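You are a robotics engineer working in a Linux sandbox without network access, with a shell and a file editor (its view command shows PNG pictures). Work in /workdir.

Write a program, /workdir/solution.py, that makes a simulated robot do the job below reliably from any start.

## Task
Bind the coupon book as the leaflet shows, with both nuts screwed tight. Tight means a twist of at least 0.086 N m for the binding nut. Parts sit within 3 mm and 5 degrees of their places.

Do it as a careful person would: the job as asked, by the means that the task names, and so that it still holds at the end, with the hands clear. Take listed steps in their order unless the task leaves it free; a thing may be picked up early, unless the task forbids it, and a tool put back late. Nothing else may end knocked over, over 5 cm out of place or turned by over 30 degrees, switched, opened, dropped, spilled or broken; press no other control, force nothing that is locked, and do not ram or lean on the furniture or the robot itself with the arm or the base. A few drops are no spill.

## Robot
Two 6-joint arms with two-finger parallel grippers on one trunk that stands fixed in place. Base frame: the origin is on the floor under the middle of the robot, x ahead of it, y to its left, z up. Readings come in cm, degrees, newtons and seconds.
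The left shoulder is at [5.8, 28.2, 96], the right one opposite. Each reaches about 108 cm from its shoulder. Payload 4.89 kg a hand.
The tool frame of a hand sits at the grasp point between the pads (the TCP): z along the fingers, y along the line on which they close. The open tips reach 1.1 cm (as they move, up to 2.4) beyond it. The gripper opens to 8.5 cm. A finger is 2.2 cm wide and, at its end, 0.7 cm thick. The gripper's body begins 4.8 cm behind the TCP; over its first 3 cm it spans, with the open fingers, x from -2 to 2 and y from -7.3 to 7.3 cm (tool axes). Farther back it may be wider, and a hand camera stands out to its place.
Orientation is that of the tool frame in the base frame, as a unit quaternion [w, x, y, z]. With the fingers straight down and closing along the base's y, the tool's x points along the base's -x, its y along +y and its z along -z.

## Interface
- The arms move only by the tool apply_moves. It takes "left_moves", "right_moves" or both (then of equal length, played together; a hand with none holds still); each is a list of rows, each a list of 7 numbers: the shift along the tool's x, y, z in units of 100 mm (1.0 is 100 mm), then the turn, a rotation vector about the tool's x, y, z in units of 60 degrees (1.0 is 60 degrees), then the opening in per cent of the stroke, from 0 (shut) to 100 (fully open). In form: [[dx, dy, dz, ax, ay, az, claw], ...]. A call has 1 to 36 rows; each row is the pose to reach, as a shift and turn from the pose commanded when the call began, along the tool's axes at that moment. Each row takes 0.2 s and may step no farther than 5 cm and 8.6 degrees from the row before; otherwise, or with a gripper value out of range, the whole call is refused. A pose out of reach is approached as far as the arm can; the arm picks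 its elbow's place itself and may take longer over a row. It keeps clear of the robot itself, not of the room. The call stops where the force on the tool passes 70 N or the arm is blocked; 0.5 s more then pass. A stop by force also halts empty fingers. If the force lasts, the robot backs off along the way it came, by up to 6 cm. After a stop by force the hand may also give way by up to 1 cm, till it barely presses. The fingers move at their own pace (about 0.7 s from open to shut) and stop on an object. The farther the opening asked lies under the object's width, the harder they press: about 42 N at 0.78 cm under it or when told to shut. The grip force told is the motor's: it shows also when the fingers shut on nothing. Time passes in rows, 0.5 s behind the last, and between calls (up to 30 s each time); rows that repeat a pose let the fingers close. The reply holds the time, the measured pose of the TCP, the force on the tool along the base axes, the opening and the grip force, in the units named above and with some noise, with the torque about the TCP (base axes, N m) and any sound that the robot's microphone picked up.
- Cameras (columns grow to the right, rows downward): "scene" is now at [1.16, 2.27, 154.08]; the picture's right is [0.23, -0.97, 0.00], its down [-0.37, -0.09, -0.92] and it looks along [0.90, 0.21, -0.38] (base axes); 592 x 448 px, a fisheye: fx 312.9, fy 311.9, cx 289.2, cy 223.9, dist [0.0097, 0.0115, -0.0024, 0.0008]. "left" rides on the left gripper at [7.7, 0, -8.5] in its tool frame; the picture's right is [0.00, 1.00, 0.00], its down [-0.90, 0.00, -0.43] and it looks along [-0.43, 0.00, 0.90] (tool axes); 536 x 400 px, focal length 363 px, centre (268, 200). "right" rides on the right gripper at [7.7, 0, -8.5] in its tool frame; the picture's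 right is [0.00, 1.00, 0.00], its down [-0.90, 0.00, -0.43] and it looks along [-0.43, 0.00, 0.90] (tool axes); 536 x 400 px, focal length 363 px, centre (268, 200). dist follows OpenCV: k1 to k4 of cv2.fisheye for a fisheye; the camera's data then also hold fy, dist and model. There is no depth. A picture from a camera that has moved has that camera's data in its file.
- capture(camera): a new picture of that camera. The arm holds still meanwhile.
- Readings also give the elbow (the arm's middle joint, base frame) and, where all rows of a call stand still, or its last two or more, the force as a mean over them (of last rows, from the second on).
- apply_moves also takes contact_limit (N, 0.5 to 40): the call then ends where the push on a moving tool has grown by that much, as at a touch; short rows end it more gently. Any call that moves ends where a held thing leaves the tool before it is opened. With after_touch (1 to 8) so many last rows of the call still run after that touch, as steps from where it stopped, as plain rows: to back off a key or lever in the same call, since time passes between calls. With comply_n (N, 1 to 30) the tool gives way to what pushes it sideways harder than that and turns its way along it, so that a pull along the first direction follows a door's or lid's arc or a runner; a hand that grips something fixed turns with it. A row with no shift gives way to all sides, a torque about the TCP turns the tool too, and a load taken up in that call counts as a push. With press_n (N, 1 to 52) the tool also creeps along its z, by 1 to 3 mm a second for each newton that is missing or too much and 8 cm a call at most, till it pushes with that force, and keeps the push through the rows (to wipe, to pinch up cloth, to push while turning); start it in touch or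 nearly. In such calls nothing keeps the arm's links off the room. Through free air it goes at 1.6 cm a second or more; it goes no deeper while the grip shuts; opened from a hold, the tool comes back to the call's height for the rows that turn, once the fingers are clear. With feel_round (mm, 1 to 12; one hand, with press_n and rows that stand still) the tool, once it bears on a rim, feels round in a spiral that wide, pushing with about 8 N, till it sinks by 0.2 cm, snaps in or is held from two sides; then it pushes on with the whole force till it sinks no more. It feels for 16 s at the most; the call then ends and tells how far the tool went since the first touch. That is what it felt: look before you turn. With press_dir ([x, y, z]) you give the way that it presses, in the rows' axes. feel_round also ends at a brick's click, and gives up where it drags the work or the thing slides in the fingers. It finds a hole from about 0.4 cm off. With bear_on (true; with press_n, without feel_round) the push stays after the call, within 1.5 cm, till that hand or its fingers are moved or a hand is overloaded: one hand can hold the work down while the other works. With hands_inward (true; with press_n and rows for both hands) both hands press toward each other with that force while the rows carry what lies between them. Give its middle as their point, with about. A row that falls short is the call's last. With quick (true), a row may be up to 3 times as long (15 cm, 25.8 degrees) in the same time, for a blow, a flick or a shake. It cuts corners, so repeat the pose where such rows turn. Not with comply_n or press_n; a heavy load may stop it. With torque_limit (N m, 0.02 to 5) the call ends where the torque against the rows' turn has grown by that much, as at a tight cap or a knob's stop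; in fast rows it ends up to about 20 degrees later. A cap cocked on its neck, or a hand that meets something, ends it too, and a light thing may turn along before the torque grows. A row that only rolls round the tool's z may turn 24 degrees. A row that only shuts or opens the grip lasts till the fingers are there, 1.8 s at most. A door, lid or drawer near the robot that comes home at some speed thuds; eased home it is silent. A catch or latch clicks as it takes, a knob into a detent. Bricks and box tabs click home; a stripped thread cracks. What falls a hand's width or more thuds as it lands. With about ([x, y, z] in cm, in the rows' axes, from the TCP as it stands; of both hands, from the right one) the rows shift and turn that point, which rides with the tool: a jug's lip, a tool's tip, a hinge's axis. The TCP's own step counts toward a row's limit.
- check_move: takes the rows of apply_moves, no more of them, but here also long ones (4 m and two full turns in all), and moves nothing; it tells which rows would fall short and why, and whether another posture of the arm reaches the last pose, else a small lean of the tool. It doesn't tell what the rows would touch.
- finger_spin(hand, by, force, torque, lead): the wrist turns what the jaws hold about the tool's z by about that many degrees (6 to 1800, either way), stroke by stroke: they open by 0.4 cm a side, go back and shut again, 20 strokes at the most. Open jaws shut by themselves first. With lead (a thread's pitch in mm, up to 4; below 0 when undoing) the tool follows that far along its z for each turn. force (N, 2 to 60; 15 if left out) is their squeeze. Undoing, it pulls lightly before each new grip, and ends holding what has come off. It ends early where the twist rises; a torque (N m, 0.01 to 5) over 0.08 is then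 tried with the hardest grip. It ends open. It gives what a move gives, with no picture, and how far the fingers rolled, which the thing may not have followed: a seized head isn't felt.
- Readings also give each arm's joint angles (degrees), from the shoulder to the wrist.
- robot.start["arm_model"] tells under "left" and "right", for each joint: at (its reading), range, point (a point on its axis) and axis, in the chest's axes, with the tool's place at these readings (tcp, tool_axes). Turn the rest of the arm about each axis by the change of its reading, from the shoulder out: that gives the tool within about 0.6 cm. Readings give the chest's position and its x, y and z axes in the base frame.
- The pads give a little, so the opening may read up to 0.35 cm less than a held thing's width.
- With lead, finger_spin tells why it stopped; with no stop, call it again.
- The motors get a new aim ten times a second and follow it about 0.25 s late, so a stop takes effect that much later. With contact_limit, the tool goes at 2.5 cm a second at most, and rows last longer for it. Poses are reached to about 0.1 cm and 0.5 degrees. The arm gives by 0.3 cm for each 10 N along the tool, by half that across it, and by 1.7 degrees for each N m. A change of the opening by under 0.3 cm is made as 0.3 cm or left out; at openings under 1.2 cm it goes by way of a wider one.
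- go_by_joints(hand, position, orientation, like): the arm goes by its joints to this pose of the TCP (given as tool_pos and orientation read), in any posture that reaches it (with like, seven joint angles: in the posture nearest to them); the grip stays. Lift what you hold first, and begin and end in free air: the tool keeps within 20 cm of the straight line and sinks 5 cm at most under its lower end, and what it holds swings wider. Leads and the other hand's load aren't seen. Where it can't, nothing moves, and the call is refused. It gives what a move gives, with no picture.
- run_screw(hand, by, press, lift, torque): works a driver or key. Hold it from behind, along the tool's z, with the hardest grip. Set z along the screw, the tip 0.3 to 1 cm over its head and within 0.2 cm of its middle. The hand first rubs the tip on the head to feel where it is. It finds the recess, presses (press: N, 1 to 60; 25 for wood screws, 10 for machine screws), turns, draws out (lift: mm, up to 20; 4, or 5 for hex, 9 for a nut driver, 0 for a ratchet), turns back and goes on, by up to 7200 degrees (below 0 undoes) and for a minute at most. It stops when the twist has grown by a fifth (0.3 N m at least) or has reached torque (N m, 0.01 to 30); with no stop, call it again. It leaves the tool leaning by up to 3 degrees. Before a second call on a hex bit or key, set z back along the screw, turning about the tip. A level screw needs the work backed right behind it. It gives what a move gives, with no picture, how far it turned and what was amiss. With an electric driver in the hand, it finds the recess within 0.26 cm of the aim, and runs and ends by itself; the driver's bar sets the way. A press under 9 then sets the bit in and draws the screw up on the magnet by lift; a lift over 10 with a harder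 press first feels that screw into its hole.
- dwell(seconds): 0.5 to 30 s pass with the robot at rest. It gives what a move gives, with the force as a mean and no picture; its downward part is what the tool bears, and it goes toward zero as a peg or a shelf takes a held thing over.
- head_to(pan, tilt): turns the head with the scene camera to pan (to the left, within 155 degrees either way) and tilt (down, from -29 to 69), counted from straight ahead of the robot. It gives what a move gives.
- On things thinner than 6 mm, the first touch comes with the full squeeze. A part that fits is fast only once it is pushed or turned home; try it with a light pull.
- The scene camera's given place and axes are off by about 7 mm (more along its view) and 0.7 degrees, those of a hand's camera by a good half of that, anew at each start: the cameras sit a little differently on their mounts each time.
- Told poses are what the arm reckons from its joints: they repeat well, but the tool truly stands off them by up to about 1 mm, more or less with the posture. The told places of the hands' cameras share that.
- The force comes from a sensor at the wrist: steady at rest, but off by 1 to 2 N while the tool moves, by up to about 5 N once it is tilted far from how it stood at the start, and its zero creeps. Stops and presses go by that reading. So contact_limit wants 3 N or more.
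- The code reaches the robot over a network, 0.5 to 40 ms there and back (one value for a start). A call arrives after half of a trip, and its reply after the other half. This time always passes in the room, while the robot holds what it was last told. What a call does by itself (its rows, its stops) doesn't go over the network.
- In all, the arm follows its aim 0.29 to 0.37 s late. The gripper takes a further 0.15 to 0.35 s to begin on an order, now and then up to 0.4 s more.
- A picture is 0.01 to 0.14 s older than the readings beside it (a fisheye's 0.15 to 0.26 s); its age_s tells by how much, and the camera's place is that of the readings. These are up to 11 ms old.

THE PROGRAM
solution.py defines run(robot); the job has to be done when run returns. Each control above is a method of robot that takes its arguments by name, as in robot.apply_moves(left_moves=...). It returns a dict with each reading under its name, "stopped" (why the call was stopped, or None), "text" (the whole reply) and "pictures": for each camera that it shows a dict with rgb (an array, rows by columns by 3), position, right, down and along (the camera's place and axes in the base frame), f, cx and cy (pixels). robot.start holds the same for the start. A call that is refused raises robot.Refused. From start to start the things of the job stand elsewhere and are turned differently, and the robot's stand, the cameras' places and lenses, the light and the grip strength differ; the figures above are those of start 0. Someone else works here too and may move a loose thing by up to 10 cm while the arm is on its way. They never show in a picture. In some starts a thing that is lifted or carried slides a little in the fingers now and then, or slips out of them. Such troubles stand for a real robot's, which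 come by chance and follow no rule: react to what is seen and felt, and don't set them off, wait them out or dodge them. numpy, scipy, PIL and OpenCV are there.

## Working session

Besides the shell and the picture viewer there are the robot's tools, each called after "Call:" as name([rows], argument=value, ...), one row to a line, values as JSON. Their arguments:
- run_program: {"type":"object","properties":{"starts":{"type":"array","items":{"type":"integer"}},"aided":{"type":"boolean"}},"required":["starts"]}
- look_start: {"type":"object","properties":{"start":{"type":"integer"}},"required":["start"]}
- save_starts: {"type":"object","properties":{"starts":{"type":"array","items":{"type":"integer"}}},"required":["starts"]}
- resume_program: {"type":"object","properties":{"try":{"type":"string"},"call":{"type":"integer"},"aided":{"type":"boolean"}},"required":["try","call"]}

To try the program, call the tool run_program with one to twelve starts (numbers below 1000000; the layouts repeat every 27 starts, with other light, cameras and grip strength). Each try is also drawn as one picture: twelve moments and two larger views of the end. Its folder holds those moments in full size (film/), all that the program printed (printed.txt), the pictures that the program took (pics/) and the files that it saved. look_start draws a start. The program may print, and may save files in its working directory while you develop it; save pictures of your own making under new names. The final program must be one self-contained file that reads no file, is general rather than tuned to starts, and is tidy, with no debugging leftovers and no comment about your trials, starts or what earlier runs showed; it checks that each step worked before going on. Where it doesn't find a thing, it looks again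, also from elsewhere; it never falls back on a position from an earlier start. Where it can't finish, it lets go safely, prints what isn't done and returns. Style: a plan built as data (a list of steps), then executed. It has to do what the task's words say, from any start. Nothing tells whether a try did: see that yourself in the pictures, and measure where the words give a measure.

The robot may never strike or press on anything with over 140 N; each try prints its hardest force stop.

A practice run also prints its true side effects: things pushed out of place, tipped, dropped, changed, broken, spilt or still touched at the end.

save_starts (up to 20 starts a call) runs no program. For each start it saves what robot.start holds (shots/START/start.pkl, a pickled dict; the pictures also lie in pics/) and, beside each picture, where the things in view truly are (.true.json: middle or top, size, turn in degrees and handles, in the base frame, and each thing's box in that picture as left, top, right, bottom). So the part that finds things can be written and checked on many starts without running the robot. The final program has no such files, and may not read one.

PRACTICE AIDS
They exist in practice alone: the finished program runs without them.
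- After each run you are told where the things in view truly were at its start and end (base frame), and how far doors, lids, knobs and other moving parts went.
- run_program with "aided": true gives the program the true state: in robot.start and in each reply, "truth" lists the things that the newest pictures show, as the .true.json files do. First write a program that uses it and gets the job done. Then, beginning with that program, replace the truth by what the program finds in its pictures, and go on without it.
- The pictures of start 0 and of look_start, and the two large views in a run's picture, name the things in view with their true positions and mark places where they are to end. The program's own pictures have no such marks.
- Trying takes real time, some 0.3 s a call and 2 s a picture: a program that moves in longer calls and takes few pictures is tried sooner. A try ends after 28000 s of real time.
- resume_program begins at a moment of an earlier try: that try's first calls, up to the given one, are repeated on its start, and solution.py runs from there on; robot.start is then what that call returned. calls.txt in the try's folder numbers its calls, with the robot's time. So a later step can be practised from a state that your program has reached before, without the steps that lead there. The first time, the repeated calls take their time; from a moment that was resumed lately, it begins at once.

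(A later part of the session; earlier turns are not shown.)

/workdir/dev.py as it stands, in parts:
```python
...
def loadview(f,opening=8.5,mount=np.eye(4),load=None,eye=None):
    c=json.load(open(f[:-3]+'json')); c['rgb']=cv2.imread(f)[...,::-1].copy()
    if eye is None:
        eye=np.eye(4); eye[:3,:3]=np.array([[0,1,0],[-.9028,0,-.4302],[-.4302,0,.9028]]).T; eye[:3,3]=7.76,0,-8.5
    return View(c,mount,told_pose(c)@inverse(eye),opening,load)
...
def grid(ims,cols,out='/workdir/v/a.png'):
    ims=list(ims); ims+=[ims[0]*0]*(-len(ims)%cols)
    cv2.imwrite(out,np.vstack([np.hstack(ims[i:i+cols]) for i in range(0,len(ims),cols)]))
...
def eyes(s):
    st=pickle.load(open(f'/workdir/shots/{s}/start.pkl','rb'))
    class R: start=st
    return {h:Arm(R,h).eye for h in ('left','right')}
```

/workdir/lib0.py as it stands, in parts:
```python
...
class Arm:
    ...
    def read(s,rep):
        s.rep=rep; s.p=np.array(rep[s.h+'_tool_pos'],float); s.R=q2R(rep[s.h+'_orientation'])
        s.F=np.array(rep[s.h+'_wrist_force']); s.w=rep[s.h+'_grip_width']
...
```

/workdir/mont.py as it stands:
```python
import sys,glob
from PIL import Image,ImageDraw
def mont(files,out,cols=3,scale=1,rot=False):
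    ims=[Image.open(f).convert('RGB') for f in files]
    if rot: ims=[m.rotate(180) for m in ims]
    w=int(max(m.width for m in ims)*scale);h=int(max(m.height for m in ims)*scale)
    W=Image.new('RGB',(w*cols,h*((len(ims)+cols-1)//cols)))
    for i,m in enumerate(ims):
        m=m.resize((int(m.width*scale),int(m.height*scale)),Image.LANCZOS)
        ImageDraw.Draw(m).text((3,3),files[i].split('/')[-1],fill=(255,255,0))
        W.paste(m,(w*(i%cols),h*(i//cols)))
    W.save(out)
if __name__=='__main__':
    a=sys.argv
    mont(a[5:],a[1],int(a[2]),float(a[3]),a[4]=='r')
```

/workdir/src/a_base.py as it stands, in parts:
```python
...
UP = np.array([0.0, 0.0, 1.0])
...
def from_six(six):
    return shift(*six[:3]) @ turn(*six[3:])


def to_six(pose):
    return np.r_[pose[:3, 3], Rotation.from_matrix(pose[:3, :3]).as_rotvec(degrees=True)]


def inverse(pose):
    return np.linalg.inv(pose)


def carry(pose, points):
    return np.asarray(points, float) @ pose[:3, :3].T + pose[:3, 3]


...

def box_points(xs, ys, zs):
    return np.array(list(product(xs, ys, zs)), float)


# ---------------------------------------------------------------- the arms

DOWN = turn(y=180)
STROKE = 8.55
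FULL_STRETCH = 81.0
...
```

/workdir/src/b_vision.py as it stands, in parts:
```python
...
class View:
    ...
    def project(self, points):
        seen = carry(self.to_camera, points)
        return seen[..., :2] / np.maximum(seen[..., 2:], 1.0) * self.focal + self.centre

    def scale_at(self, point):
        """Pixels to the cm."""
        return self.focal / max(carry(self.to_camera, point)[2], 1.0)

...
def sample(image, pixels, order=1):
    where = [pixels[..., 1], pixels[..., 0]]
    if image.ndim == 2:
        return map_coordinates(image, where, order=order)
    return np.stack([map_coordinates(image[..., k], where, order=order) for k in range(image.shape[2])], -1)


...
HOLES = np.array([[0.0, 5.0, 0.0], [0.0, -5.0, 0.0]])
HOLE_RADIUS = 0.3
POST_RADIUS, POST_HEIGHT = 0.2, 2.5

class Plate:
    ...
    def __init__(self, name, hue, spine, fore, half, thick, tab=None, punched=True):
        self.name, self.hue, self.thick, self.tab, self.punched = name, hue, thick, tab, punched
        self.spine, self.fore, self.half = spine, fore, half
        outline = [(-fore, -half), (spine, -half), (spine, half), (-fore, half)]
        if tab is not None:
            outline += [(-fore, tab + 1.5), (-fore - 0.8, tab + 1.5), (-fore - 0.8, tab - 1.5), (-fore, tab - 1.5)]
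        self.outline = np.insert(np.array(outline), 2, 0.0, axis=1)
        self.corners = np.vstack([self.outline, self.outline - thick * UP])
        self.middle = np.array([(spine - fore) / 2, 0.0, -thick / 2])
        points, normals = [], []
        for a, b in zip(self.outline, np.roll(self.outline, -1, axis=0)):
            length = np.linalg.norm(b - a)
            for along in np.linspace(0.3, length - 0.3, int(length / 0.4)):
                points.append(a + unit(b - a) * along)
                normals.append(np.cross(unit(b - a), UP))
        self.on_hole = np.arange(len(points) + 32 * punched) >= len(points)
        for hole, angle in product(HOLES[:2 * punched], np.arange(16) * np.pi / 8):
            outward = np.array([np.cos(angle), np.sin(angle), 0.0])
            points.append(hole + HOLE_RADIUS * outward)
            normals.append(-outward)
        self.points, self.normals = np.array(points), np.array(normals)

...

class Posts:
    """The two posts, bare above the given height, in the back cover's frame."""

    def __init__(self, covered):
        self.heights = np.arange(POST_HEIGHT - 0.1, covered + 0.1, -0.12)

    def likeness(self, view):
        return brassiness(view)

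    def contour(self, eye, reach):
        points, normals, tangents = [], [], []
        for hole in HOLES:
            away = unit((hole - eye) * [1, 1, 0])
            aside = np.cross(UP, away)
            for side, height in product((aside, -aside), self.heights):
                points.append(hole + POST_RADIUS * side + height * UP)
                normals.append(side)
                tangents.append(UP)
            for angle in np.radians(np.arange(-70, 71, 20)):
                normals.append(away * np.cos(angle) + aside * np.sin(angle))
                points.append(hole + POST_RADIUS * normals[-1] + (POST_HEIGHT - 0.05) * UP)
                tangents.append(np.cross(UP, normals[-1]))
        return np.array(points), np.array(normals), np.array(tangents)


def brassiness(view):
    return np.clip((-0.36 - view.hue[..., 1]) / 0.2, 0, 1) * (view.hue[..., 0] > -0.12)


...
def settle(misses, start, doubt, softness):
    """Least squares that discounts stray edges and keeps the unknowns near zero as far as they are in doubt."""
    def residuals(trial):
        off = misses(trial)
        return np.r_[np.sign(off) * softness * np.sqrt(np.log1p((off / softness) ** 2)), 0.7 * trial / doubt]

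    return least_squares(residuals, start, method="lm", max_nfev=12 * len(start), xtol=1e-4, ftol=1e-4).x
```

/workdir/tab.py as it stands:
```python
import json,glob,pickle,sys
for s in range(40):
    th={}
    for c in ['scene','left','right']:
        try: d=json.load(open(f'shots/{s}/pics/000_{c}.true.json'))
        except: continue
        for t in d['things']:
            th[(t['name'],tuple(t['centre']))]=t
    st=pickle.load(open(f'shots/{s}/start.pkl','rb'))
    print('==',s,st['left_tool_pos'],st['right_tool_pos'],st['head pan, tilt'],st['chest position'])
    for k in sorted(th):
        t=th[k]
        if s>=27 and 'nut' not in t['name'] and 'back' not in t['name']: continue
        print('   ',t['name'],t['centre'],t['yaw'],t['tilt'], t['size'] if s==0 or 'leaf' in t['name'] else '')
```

```bash
cd /workdir && sed -n '78,90p;118,128p' runs/010_start4/calls.txt | cut -c1-300; python3 tab.py 2>/dev/null | head -40
```

```text
78 137.9 s apply_moves
79 141.0 s apply_moves
80 141.0 s capture
81 142.2 s apply_moves
82 144.1 s apply_moves
83 146.2 s apply_moves
84 148.0 s apply_moves
85 148.0 s capture
86 150.6 s apply_moves
87 150.6 s capture
88 153.3 s apply_moves
89 153.3 s capture
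90 156.1 s apply_moves
118 199.8 s apply_moves
119 199.8 s capture
120 202.2 s apply_moves
121 202.2 s capture
122 204.7 s apply_moves
123 204.7 s capture
124 207.6 s apply_moves
125 207.6 s capture
126 209.6 s apply_moves
127 211.5 s apply_moves
128 211.5 s capture
== 0 [67.88, 27.56, 107.02] [50.66, -23.92, 104.3] [13.1, 22.4] [0.01, 0.0, 96.01]
    back cover [78.7, -14.8, 76.0] -90.0 0 [15.2, 5.8, 2.8]
    binding bar [86.2, -41.3, 75.0] -61.0 0 [14.8, 1.6, 0.9]
    binding nut [93.1, -33.8, 75.2] 122.0 0 [1.9, 1.9, 1.2]
    binding nut [94.8, -12.8, 75.0] -93.0 39 [1.9, 1.9, 1.2]
    blue coupon [76.3, 6.7, 75.6] -90.0 0 [14.8, 5.7, 0.2]
    brown work board [78.7, -14.8, 74.7] -90.0 0 [70.0, 31.0, 1.5]
    front cover [85.5, 6.7, 75.6] -90.0 0 [15.2, 5.1, 0.3]
    green coupon [67.4, -36.3, 75.6] -90.0 0 [14.8, 5.7, 0.2]
    pink coupon [76.2, -36.3, 75.6] -90.0 0 [14.8, 5.7, 0.2]
    yellow coupon [67.5, 6.7, 75.6] -90.0 0 [14.8, 5.7, 0.2]
== 1 [67.03, 15.18, 100.39] [68.98, -30.36, 99.89] [-35.7, 37.1] [-0.01, -0.02, 96.02]
    back cover [78.7, -19.8, 76.0] -90.0 0 
    binding bar [90.8, -40.2, 75.0] 120.0 0 
    binding nut [69.4, -18.7, 75.2] 80.0 0 
    binding nut [69.5, -23.8, 75.2] -21.0 0 
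    blue coupon [76.3, 1.7, 75.6] -90.0 0 
    brown work board [78.7, -19.8, 74.7] -90.0 0 
    coupon book leaflet [108.6, -19.1, 87.3] -94.0 0 [42.0, 19.3, 26.5]
    front cover [85.5, 1.7, 75.6] -90.0 0 
    green coupon [67.4, -41.3, 75.6] -90.0 0 
    pink coupon [76.2, -41.3, 75.6] -90.0 0 
    yellow coupon [67.5, 1.7, 75.6] -90.0 0 
== 2 [55.74, 23.24, 104.4] [55.45, -21.39, 99.89] [-3.0, 42.3] [0.0, -0.0, 96.01]
    back cover [83.7, -4.8, 76.0] -90.0 0 
    binding bar [74.3, -1.1, 75.0] 95.0 0 
    binding nut [92.8, -14.1, 75.2] 21.0 0 
    blue coupon [81.3, 16.7, 75.6] -90.0 0 
    brown work board [83.7, -4.8, 74.7] -90.0 0 
    front cover [90.5, 16.7, 75.6] -90.0 0 
    green coupon [72.4, -26.3, 75.6] -90.0 0 
    pink coupon [81.2, -26.3, 75.6] -90.0 0 
    yellow coupon [72.5, 16.7, 75.6] -90.0 0 
== 3 [53.38, 31.94, 102.19] [53.29, -17.42, 103.47] [-7.0, 44.2] [0.01, -0.0, 96.0]
    back cover [78.7, -4.8, 76.0] -90.0 0 
    binding bar [89.0, -27.1, 75.0] -89.0 0 
    binding nut [68.6, 0.3, 75.2] 27.0 0 
    binding nut [90.7, -12.3, 75.2] 70.0 0 
    blue coupon [76.3, 16.7, 75.6] -90.0 0 
    brown work board [78.7, -4.8, 74.7] -90.0 0 
```

```bash
cd /workdir && python3 mont.py v/a.png 3 1 n runs/010_start4/pics/{079,085,087,119,125,127}_left.png
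```

```text
(no output)
```

View /workdir/v/a.png

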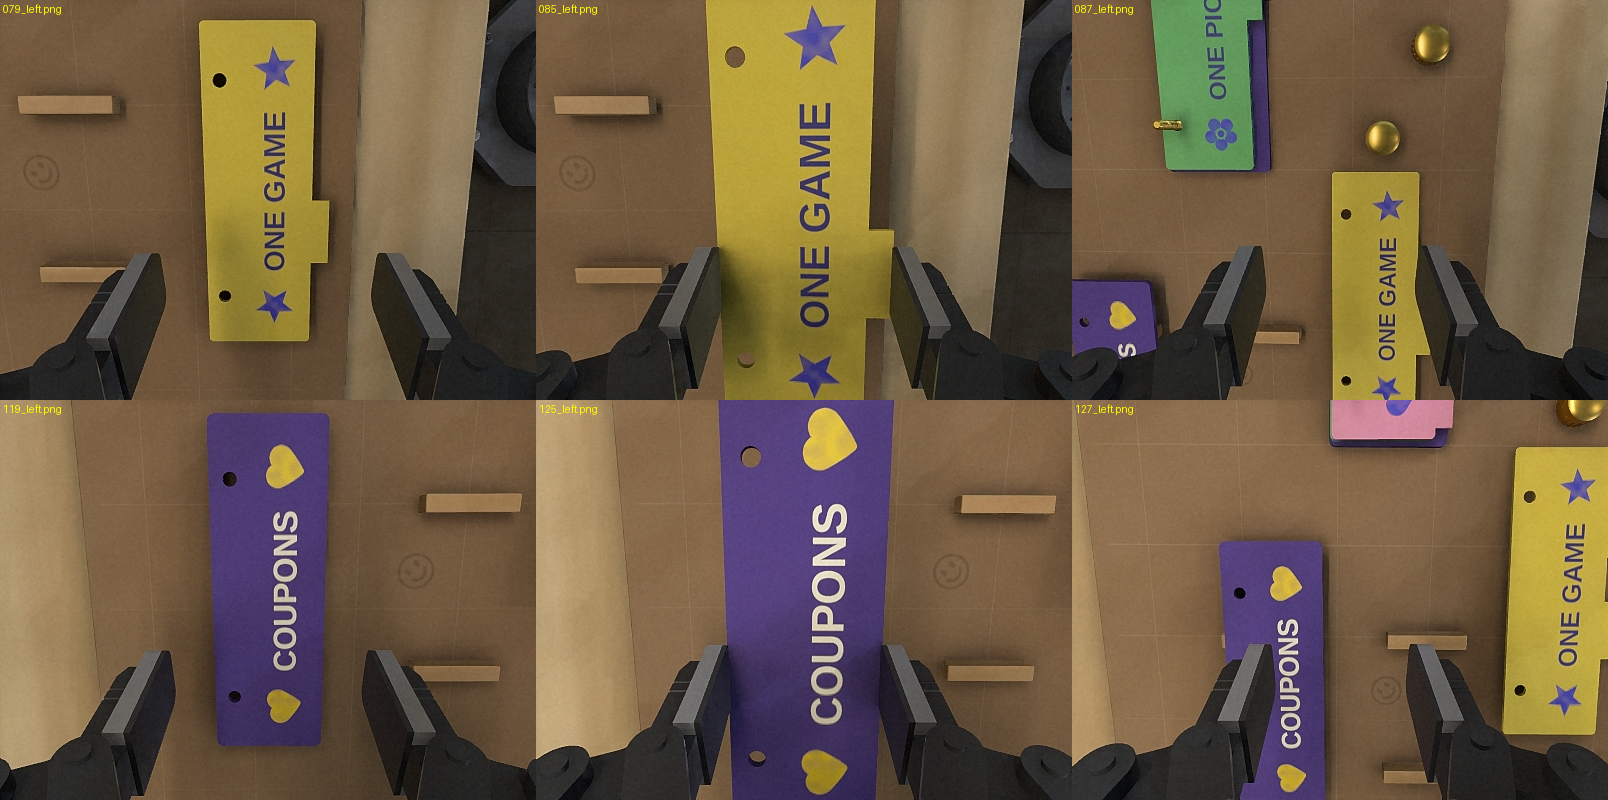

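```bash
cd /workdir && cat > t2.py <<'E'
from dev import *
E=eyes(4)
M={'left':from_six([-0.026,0.072,0.219,-0.379,0.092,0.012]),'right':from_six([0.03,-0.145,0.214,0.137,-0.115,-0.166])}
B={'left':from_six([80.681,-9.774,75.044,-0.004,0.083,0.016]),'right':from_six([80.74,-9.703,74.877,-0.002,0.05,-0.083])}
import os
fs=sorted(glob.glob('runs/010_start4/pics/*_[lr]*.png'))
print([os.path.basename(f)[:5] for f in fs])
ims=[]
for n in ['029','045','067','108','054','075','116']+[os.path.basename(f)[:3] for f in fs[-4:]]:
    f=[f for f in fs if os.path.basename(f).startswith(n)][0]; h='left' if 'left' in f else 'right'
    v=loadview(f,5,M[h],eye=E[h]); raw=cv2.imread(f)
    for hole in HOLES:
        p=v.project(carry(B[h],hole+[0,0,2.0])); x,y=np.round(p).astype(int)
        if not(0<x<536 and 0<y<400): continue
        c=cv2.getRectSubPix(raw,(44,44),(float(x),float(y))); c=cv2.resize(c,None,fx=6,fy=6,interpolation=cv2.INTER_CUBIC)
        t=v.project(carry(B[h],hole+[0,0,2.5])); q=(t-[x,y]+22)*6
        cv2.circle(c,tuple(np.round(q).astype(int)),2,(0,0,255),-1)
        cv2.putText(c,n+' %.0f'%v.scale_at(carry(B[h],hole+[0,0,2.5])),(2,14),0,.5,(255,255,255))
        ims.append(c)
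grid(ims,6)
E
python3 t2.py
```

```text
['000_l', '000_r', '005_l', '008_l', '010_l', '014_l', '016_r', '019_r', '021_r', '025_r', '029_l', '033_r', '037_l', '043_l', '045_l', '048_l', '050_l', '054_l', '058_r', '064_r', '067_r', '069_r', '072_r', '075_r', '079_l', '085_l', '087_l', '090_l', '092_l', '096_l', '100_r', '105_r', '108_r', '110_r', '112_r', '116_r', '119_l', '125_l', '127_l', '130_l', '132_l', '135_l', '139_r', '145_r', '147_r', '149_r', '151_r', '155_r']
```

View /workdir/v/a.png

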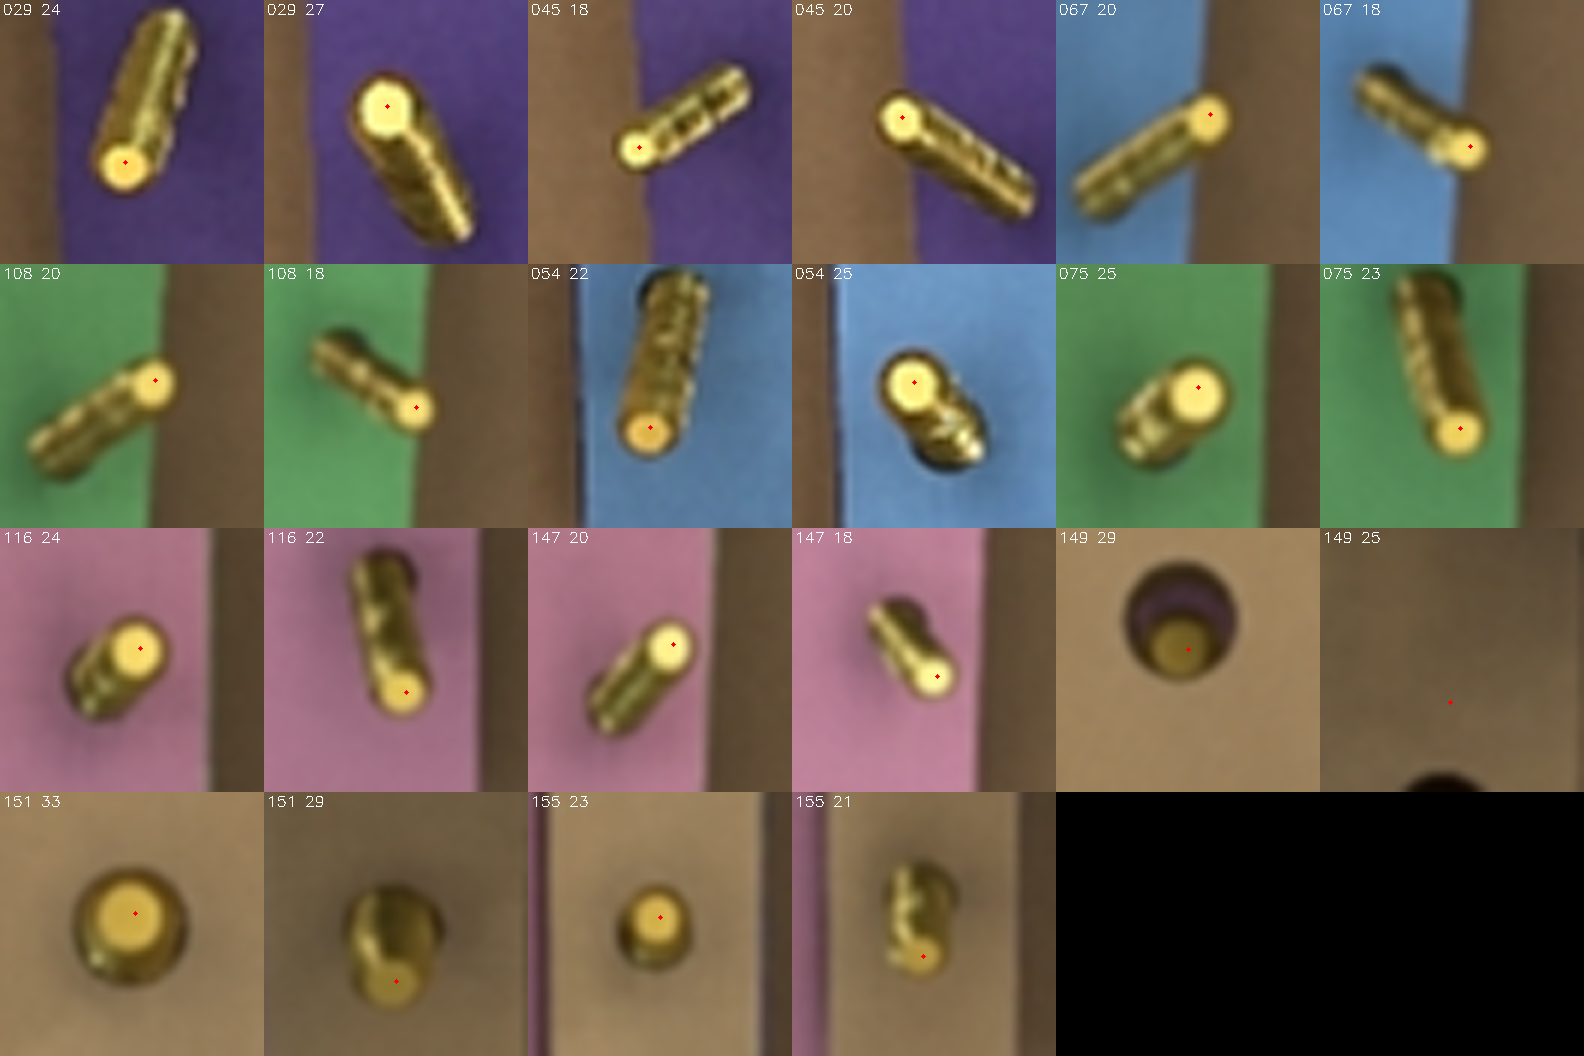

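```bash
cd /workdir && python3 - <<'E'
import re
s=open('src/b_vision.py').read()
a=s.index('class Posts:'); b=s.index('def brassiness')
s=s[:a]+s[b:]
s=s.replace('POST_RADIUS, POST_HEIGHT = 0.2, 2.5','POST_RADIUS, POST_HEIGHT = 0.25, 2.5\nTIPS = HOLES + POST_HEIGHT * UP')
s=s.replace('''def box_points''','''def box_points''')
s+='''

def find_tip(view, point, reach=0.24):
    """The pixel of a post's end near the point, a bright disc in a darker rim; None if there is none."""
    steps = np.arange(-reach, reach + 0.01, 0.015)
    centres = point + box_points(steps, steps, (0,))
    glow = np.sqrt(view.rgb[..., :2].mean(axis=2))
    inner, outer = (sample(glow, view.project(centres[:, None] + radius * circle(16))) for radius in (0.12, 0.225))
    contrast = np.sort(inner - outer, axis=1)[:, :12].mean(axis=1)
    pixel = view.project(centres[contrast.argmax()])
    find_tip.last = contrast.max()
    return pixel if contrast.max() > 0.4 else None


def fit_posts(view, book):
    """The back cover's pose by the ends of its posts; None unless both show."""
    pixels = [find_tip(view, tip) for tip in carry(book, TIPS)]
    if any(pixel is None for pixel in pixels):
        return None

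    def misses(six):
        return (view.project(carry(book @ from_six(six), TIPS)) - pixels).ravel()

    six = settle(misses, np.zeros(6), np.array([2.0, 2.0, 0.15, 0.01, 0.01, 20.0]), 5.0)
    return book @ from_six(six) if np.abs(misses(six)).max() < 1.0 else None
'''
open('src/b_vision.py','w').write(s)
s=open('src/a_base.py').read()
s=s.replace('''    return np.array(list(product(xs, ys, zs)), float)
''','''    return np.array(list(product(xs, ys, zs)), float)


def circle(count):
    angles = np.arange(count) * 2 * np.pi / count
    return np.column_stack([np.cos(angles), np.sin(angles), 0 * angles])
''')
open('src/a_base.py','w').write(s)
s=open('src/b_vision.py').read()
s=s.replace('''        for hole, angle in product(HOLES[:2 * punched], np.arange(16) * np.pi / 8):
            outward = np.array([np.cos(angle), np.sin(angle), 0.0])
''','''        for hole, outward in product(HOLES[:2 * punched], circle(16)):
''')
open('src/b_vision.py','w').write(s)
E
cat > t2.py <<'E'
from dev import *
E=eyes(4)
M={'left':from_six([-0.026,0.072,0.219,-0.379,0.092,0.012]),'right':from_six([0.03,-0.145,0.214,0.137,-0.115,-0.166])}
B={'left':from_six([80.681,-9.774,75.044,-0.004,0.083,0.016]),'right':from_six([80.74,-9.703,74.877,-0.002,0.05,-0.083])}
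import os
np.set_printoptions(precision=3)
fs=sorted(glob.glob('runs/010_start4/pics/*_[lr]*.png'))
ims=[]
for n in '029 045 048 050 054 033 067 069 072 075 108 110 112 116 147 149 151 155'.split():
    f=[f for f in fs if os.path.basename(f).startswith(n)][0]; h='left' if 'left' in f else 'right'
    v=loadview(f,5,M[h],eye=E[h]); raw=cv2.imread(f); out=[]
    for tip in carry(B[h],TIPS):
        p=find_tip(v,tip); out.append(round(float(find_tip.last),2))
        x,y=np.round(v.project(tip)).astype(int)
        c=cv2.getRectSubPix(raw,(25,25),(float(x),float(y))); c=cv2.resize(c,None,fx=6,fy=6,interpolation=cv2.INTER_CUBIC)
        if p is not None:
            q=(p-[x,y]+12.5)*6-.5; cv2.circle(c,tuple(np.round(q).astype(int)),int(6*.17*v.scale_at(tip)),(0,0,255),1)
        cv2.putText(c,n,(2,14),0,.5,(255,255,255)); ims.append(c)
    b=fit_posts(v,B[h]); 
    d=find_tip(v,carry(B[h],[0.3,4.2,1.0])); 
    print(n,h,out,None if b is None else to_six(inverse(B[h])@b)[[0,1,2,5]],'false',round(float(find_tip.last),2))
grid(ims,9)
E
python3 t2.py
```

```text
029 left [4.57, 5.24] [-0.005  0.026  0.037  0.   ] false 0.03
045 left [3.63, 4.35] [ 0.008  0.03   0.    -0.086] false 0.03
048 left [0.8, 6.53] [-0.005  0.017  0.083 -0.085] false 0.06
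050 left [1.03, 5.55] [-0.012  0.037  0.029 -0.086] false 0.11
054 left [3.05, 4.62] [0.013 0.034 0.019 0.   ] false 0.08
033 right [5.09, 4.45] [-0.003 -0.021  0.019 -0.   ] false 0.02
067 right [3.65, 2.93] [-0.007 -0.038 -0.02   0.002] false 0.16
069 right [5.09, 0.2] None false 0.01
072 right [5.47, 0.86] [ 0.18   0.004 -0.245  1.412] false 0.05
075 right [4.45, 3.2] [-0.002 -0.054 -0.038  0.087] false 0.11
108 right [3.6, 3.34] [ 0.008 -0.031 -0.04  -0.083] false 0.22
110 right [4.51, 0.22] None false 0.02
112 right [5.01, 2.18] [-0.052 -0.036 -0.045 -0.   ] false 0.03
116 right [3.85, 2.39] [-0.021 -0.016 -0.077  0.001] false 0.14
147 right [3.48, 2.51] [-0.02  -0.017 -0.081 -0.083] false 0.31
149 right [0.77, 0.05] None false 0.04
151 right [3.56, 0.97] [-0.023 -0.025 -0.032 -0.086] false 0.03
155 right [2.97, 1.23] [-0.038 -0.018 -0.078 -0.087] false 0.03
```

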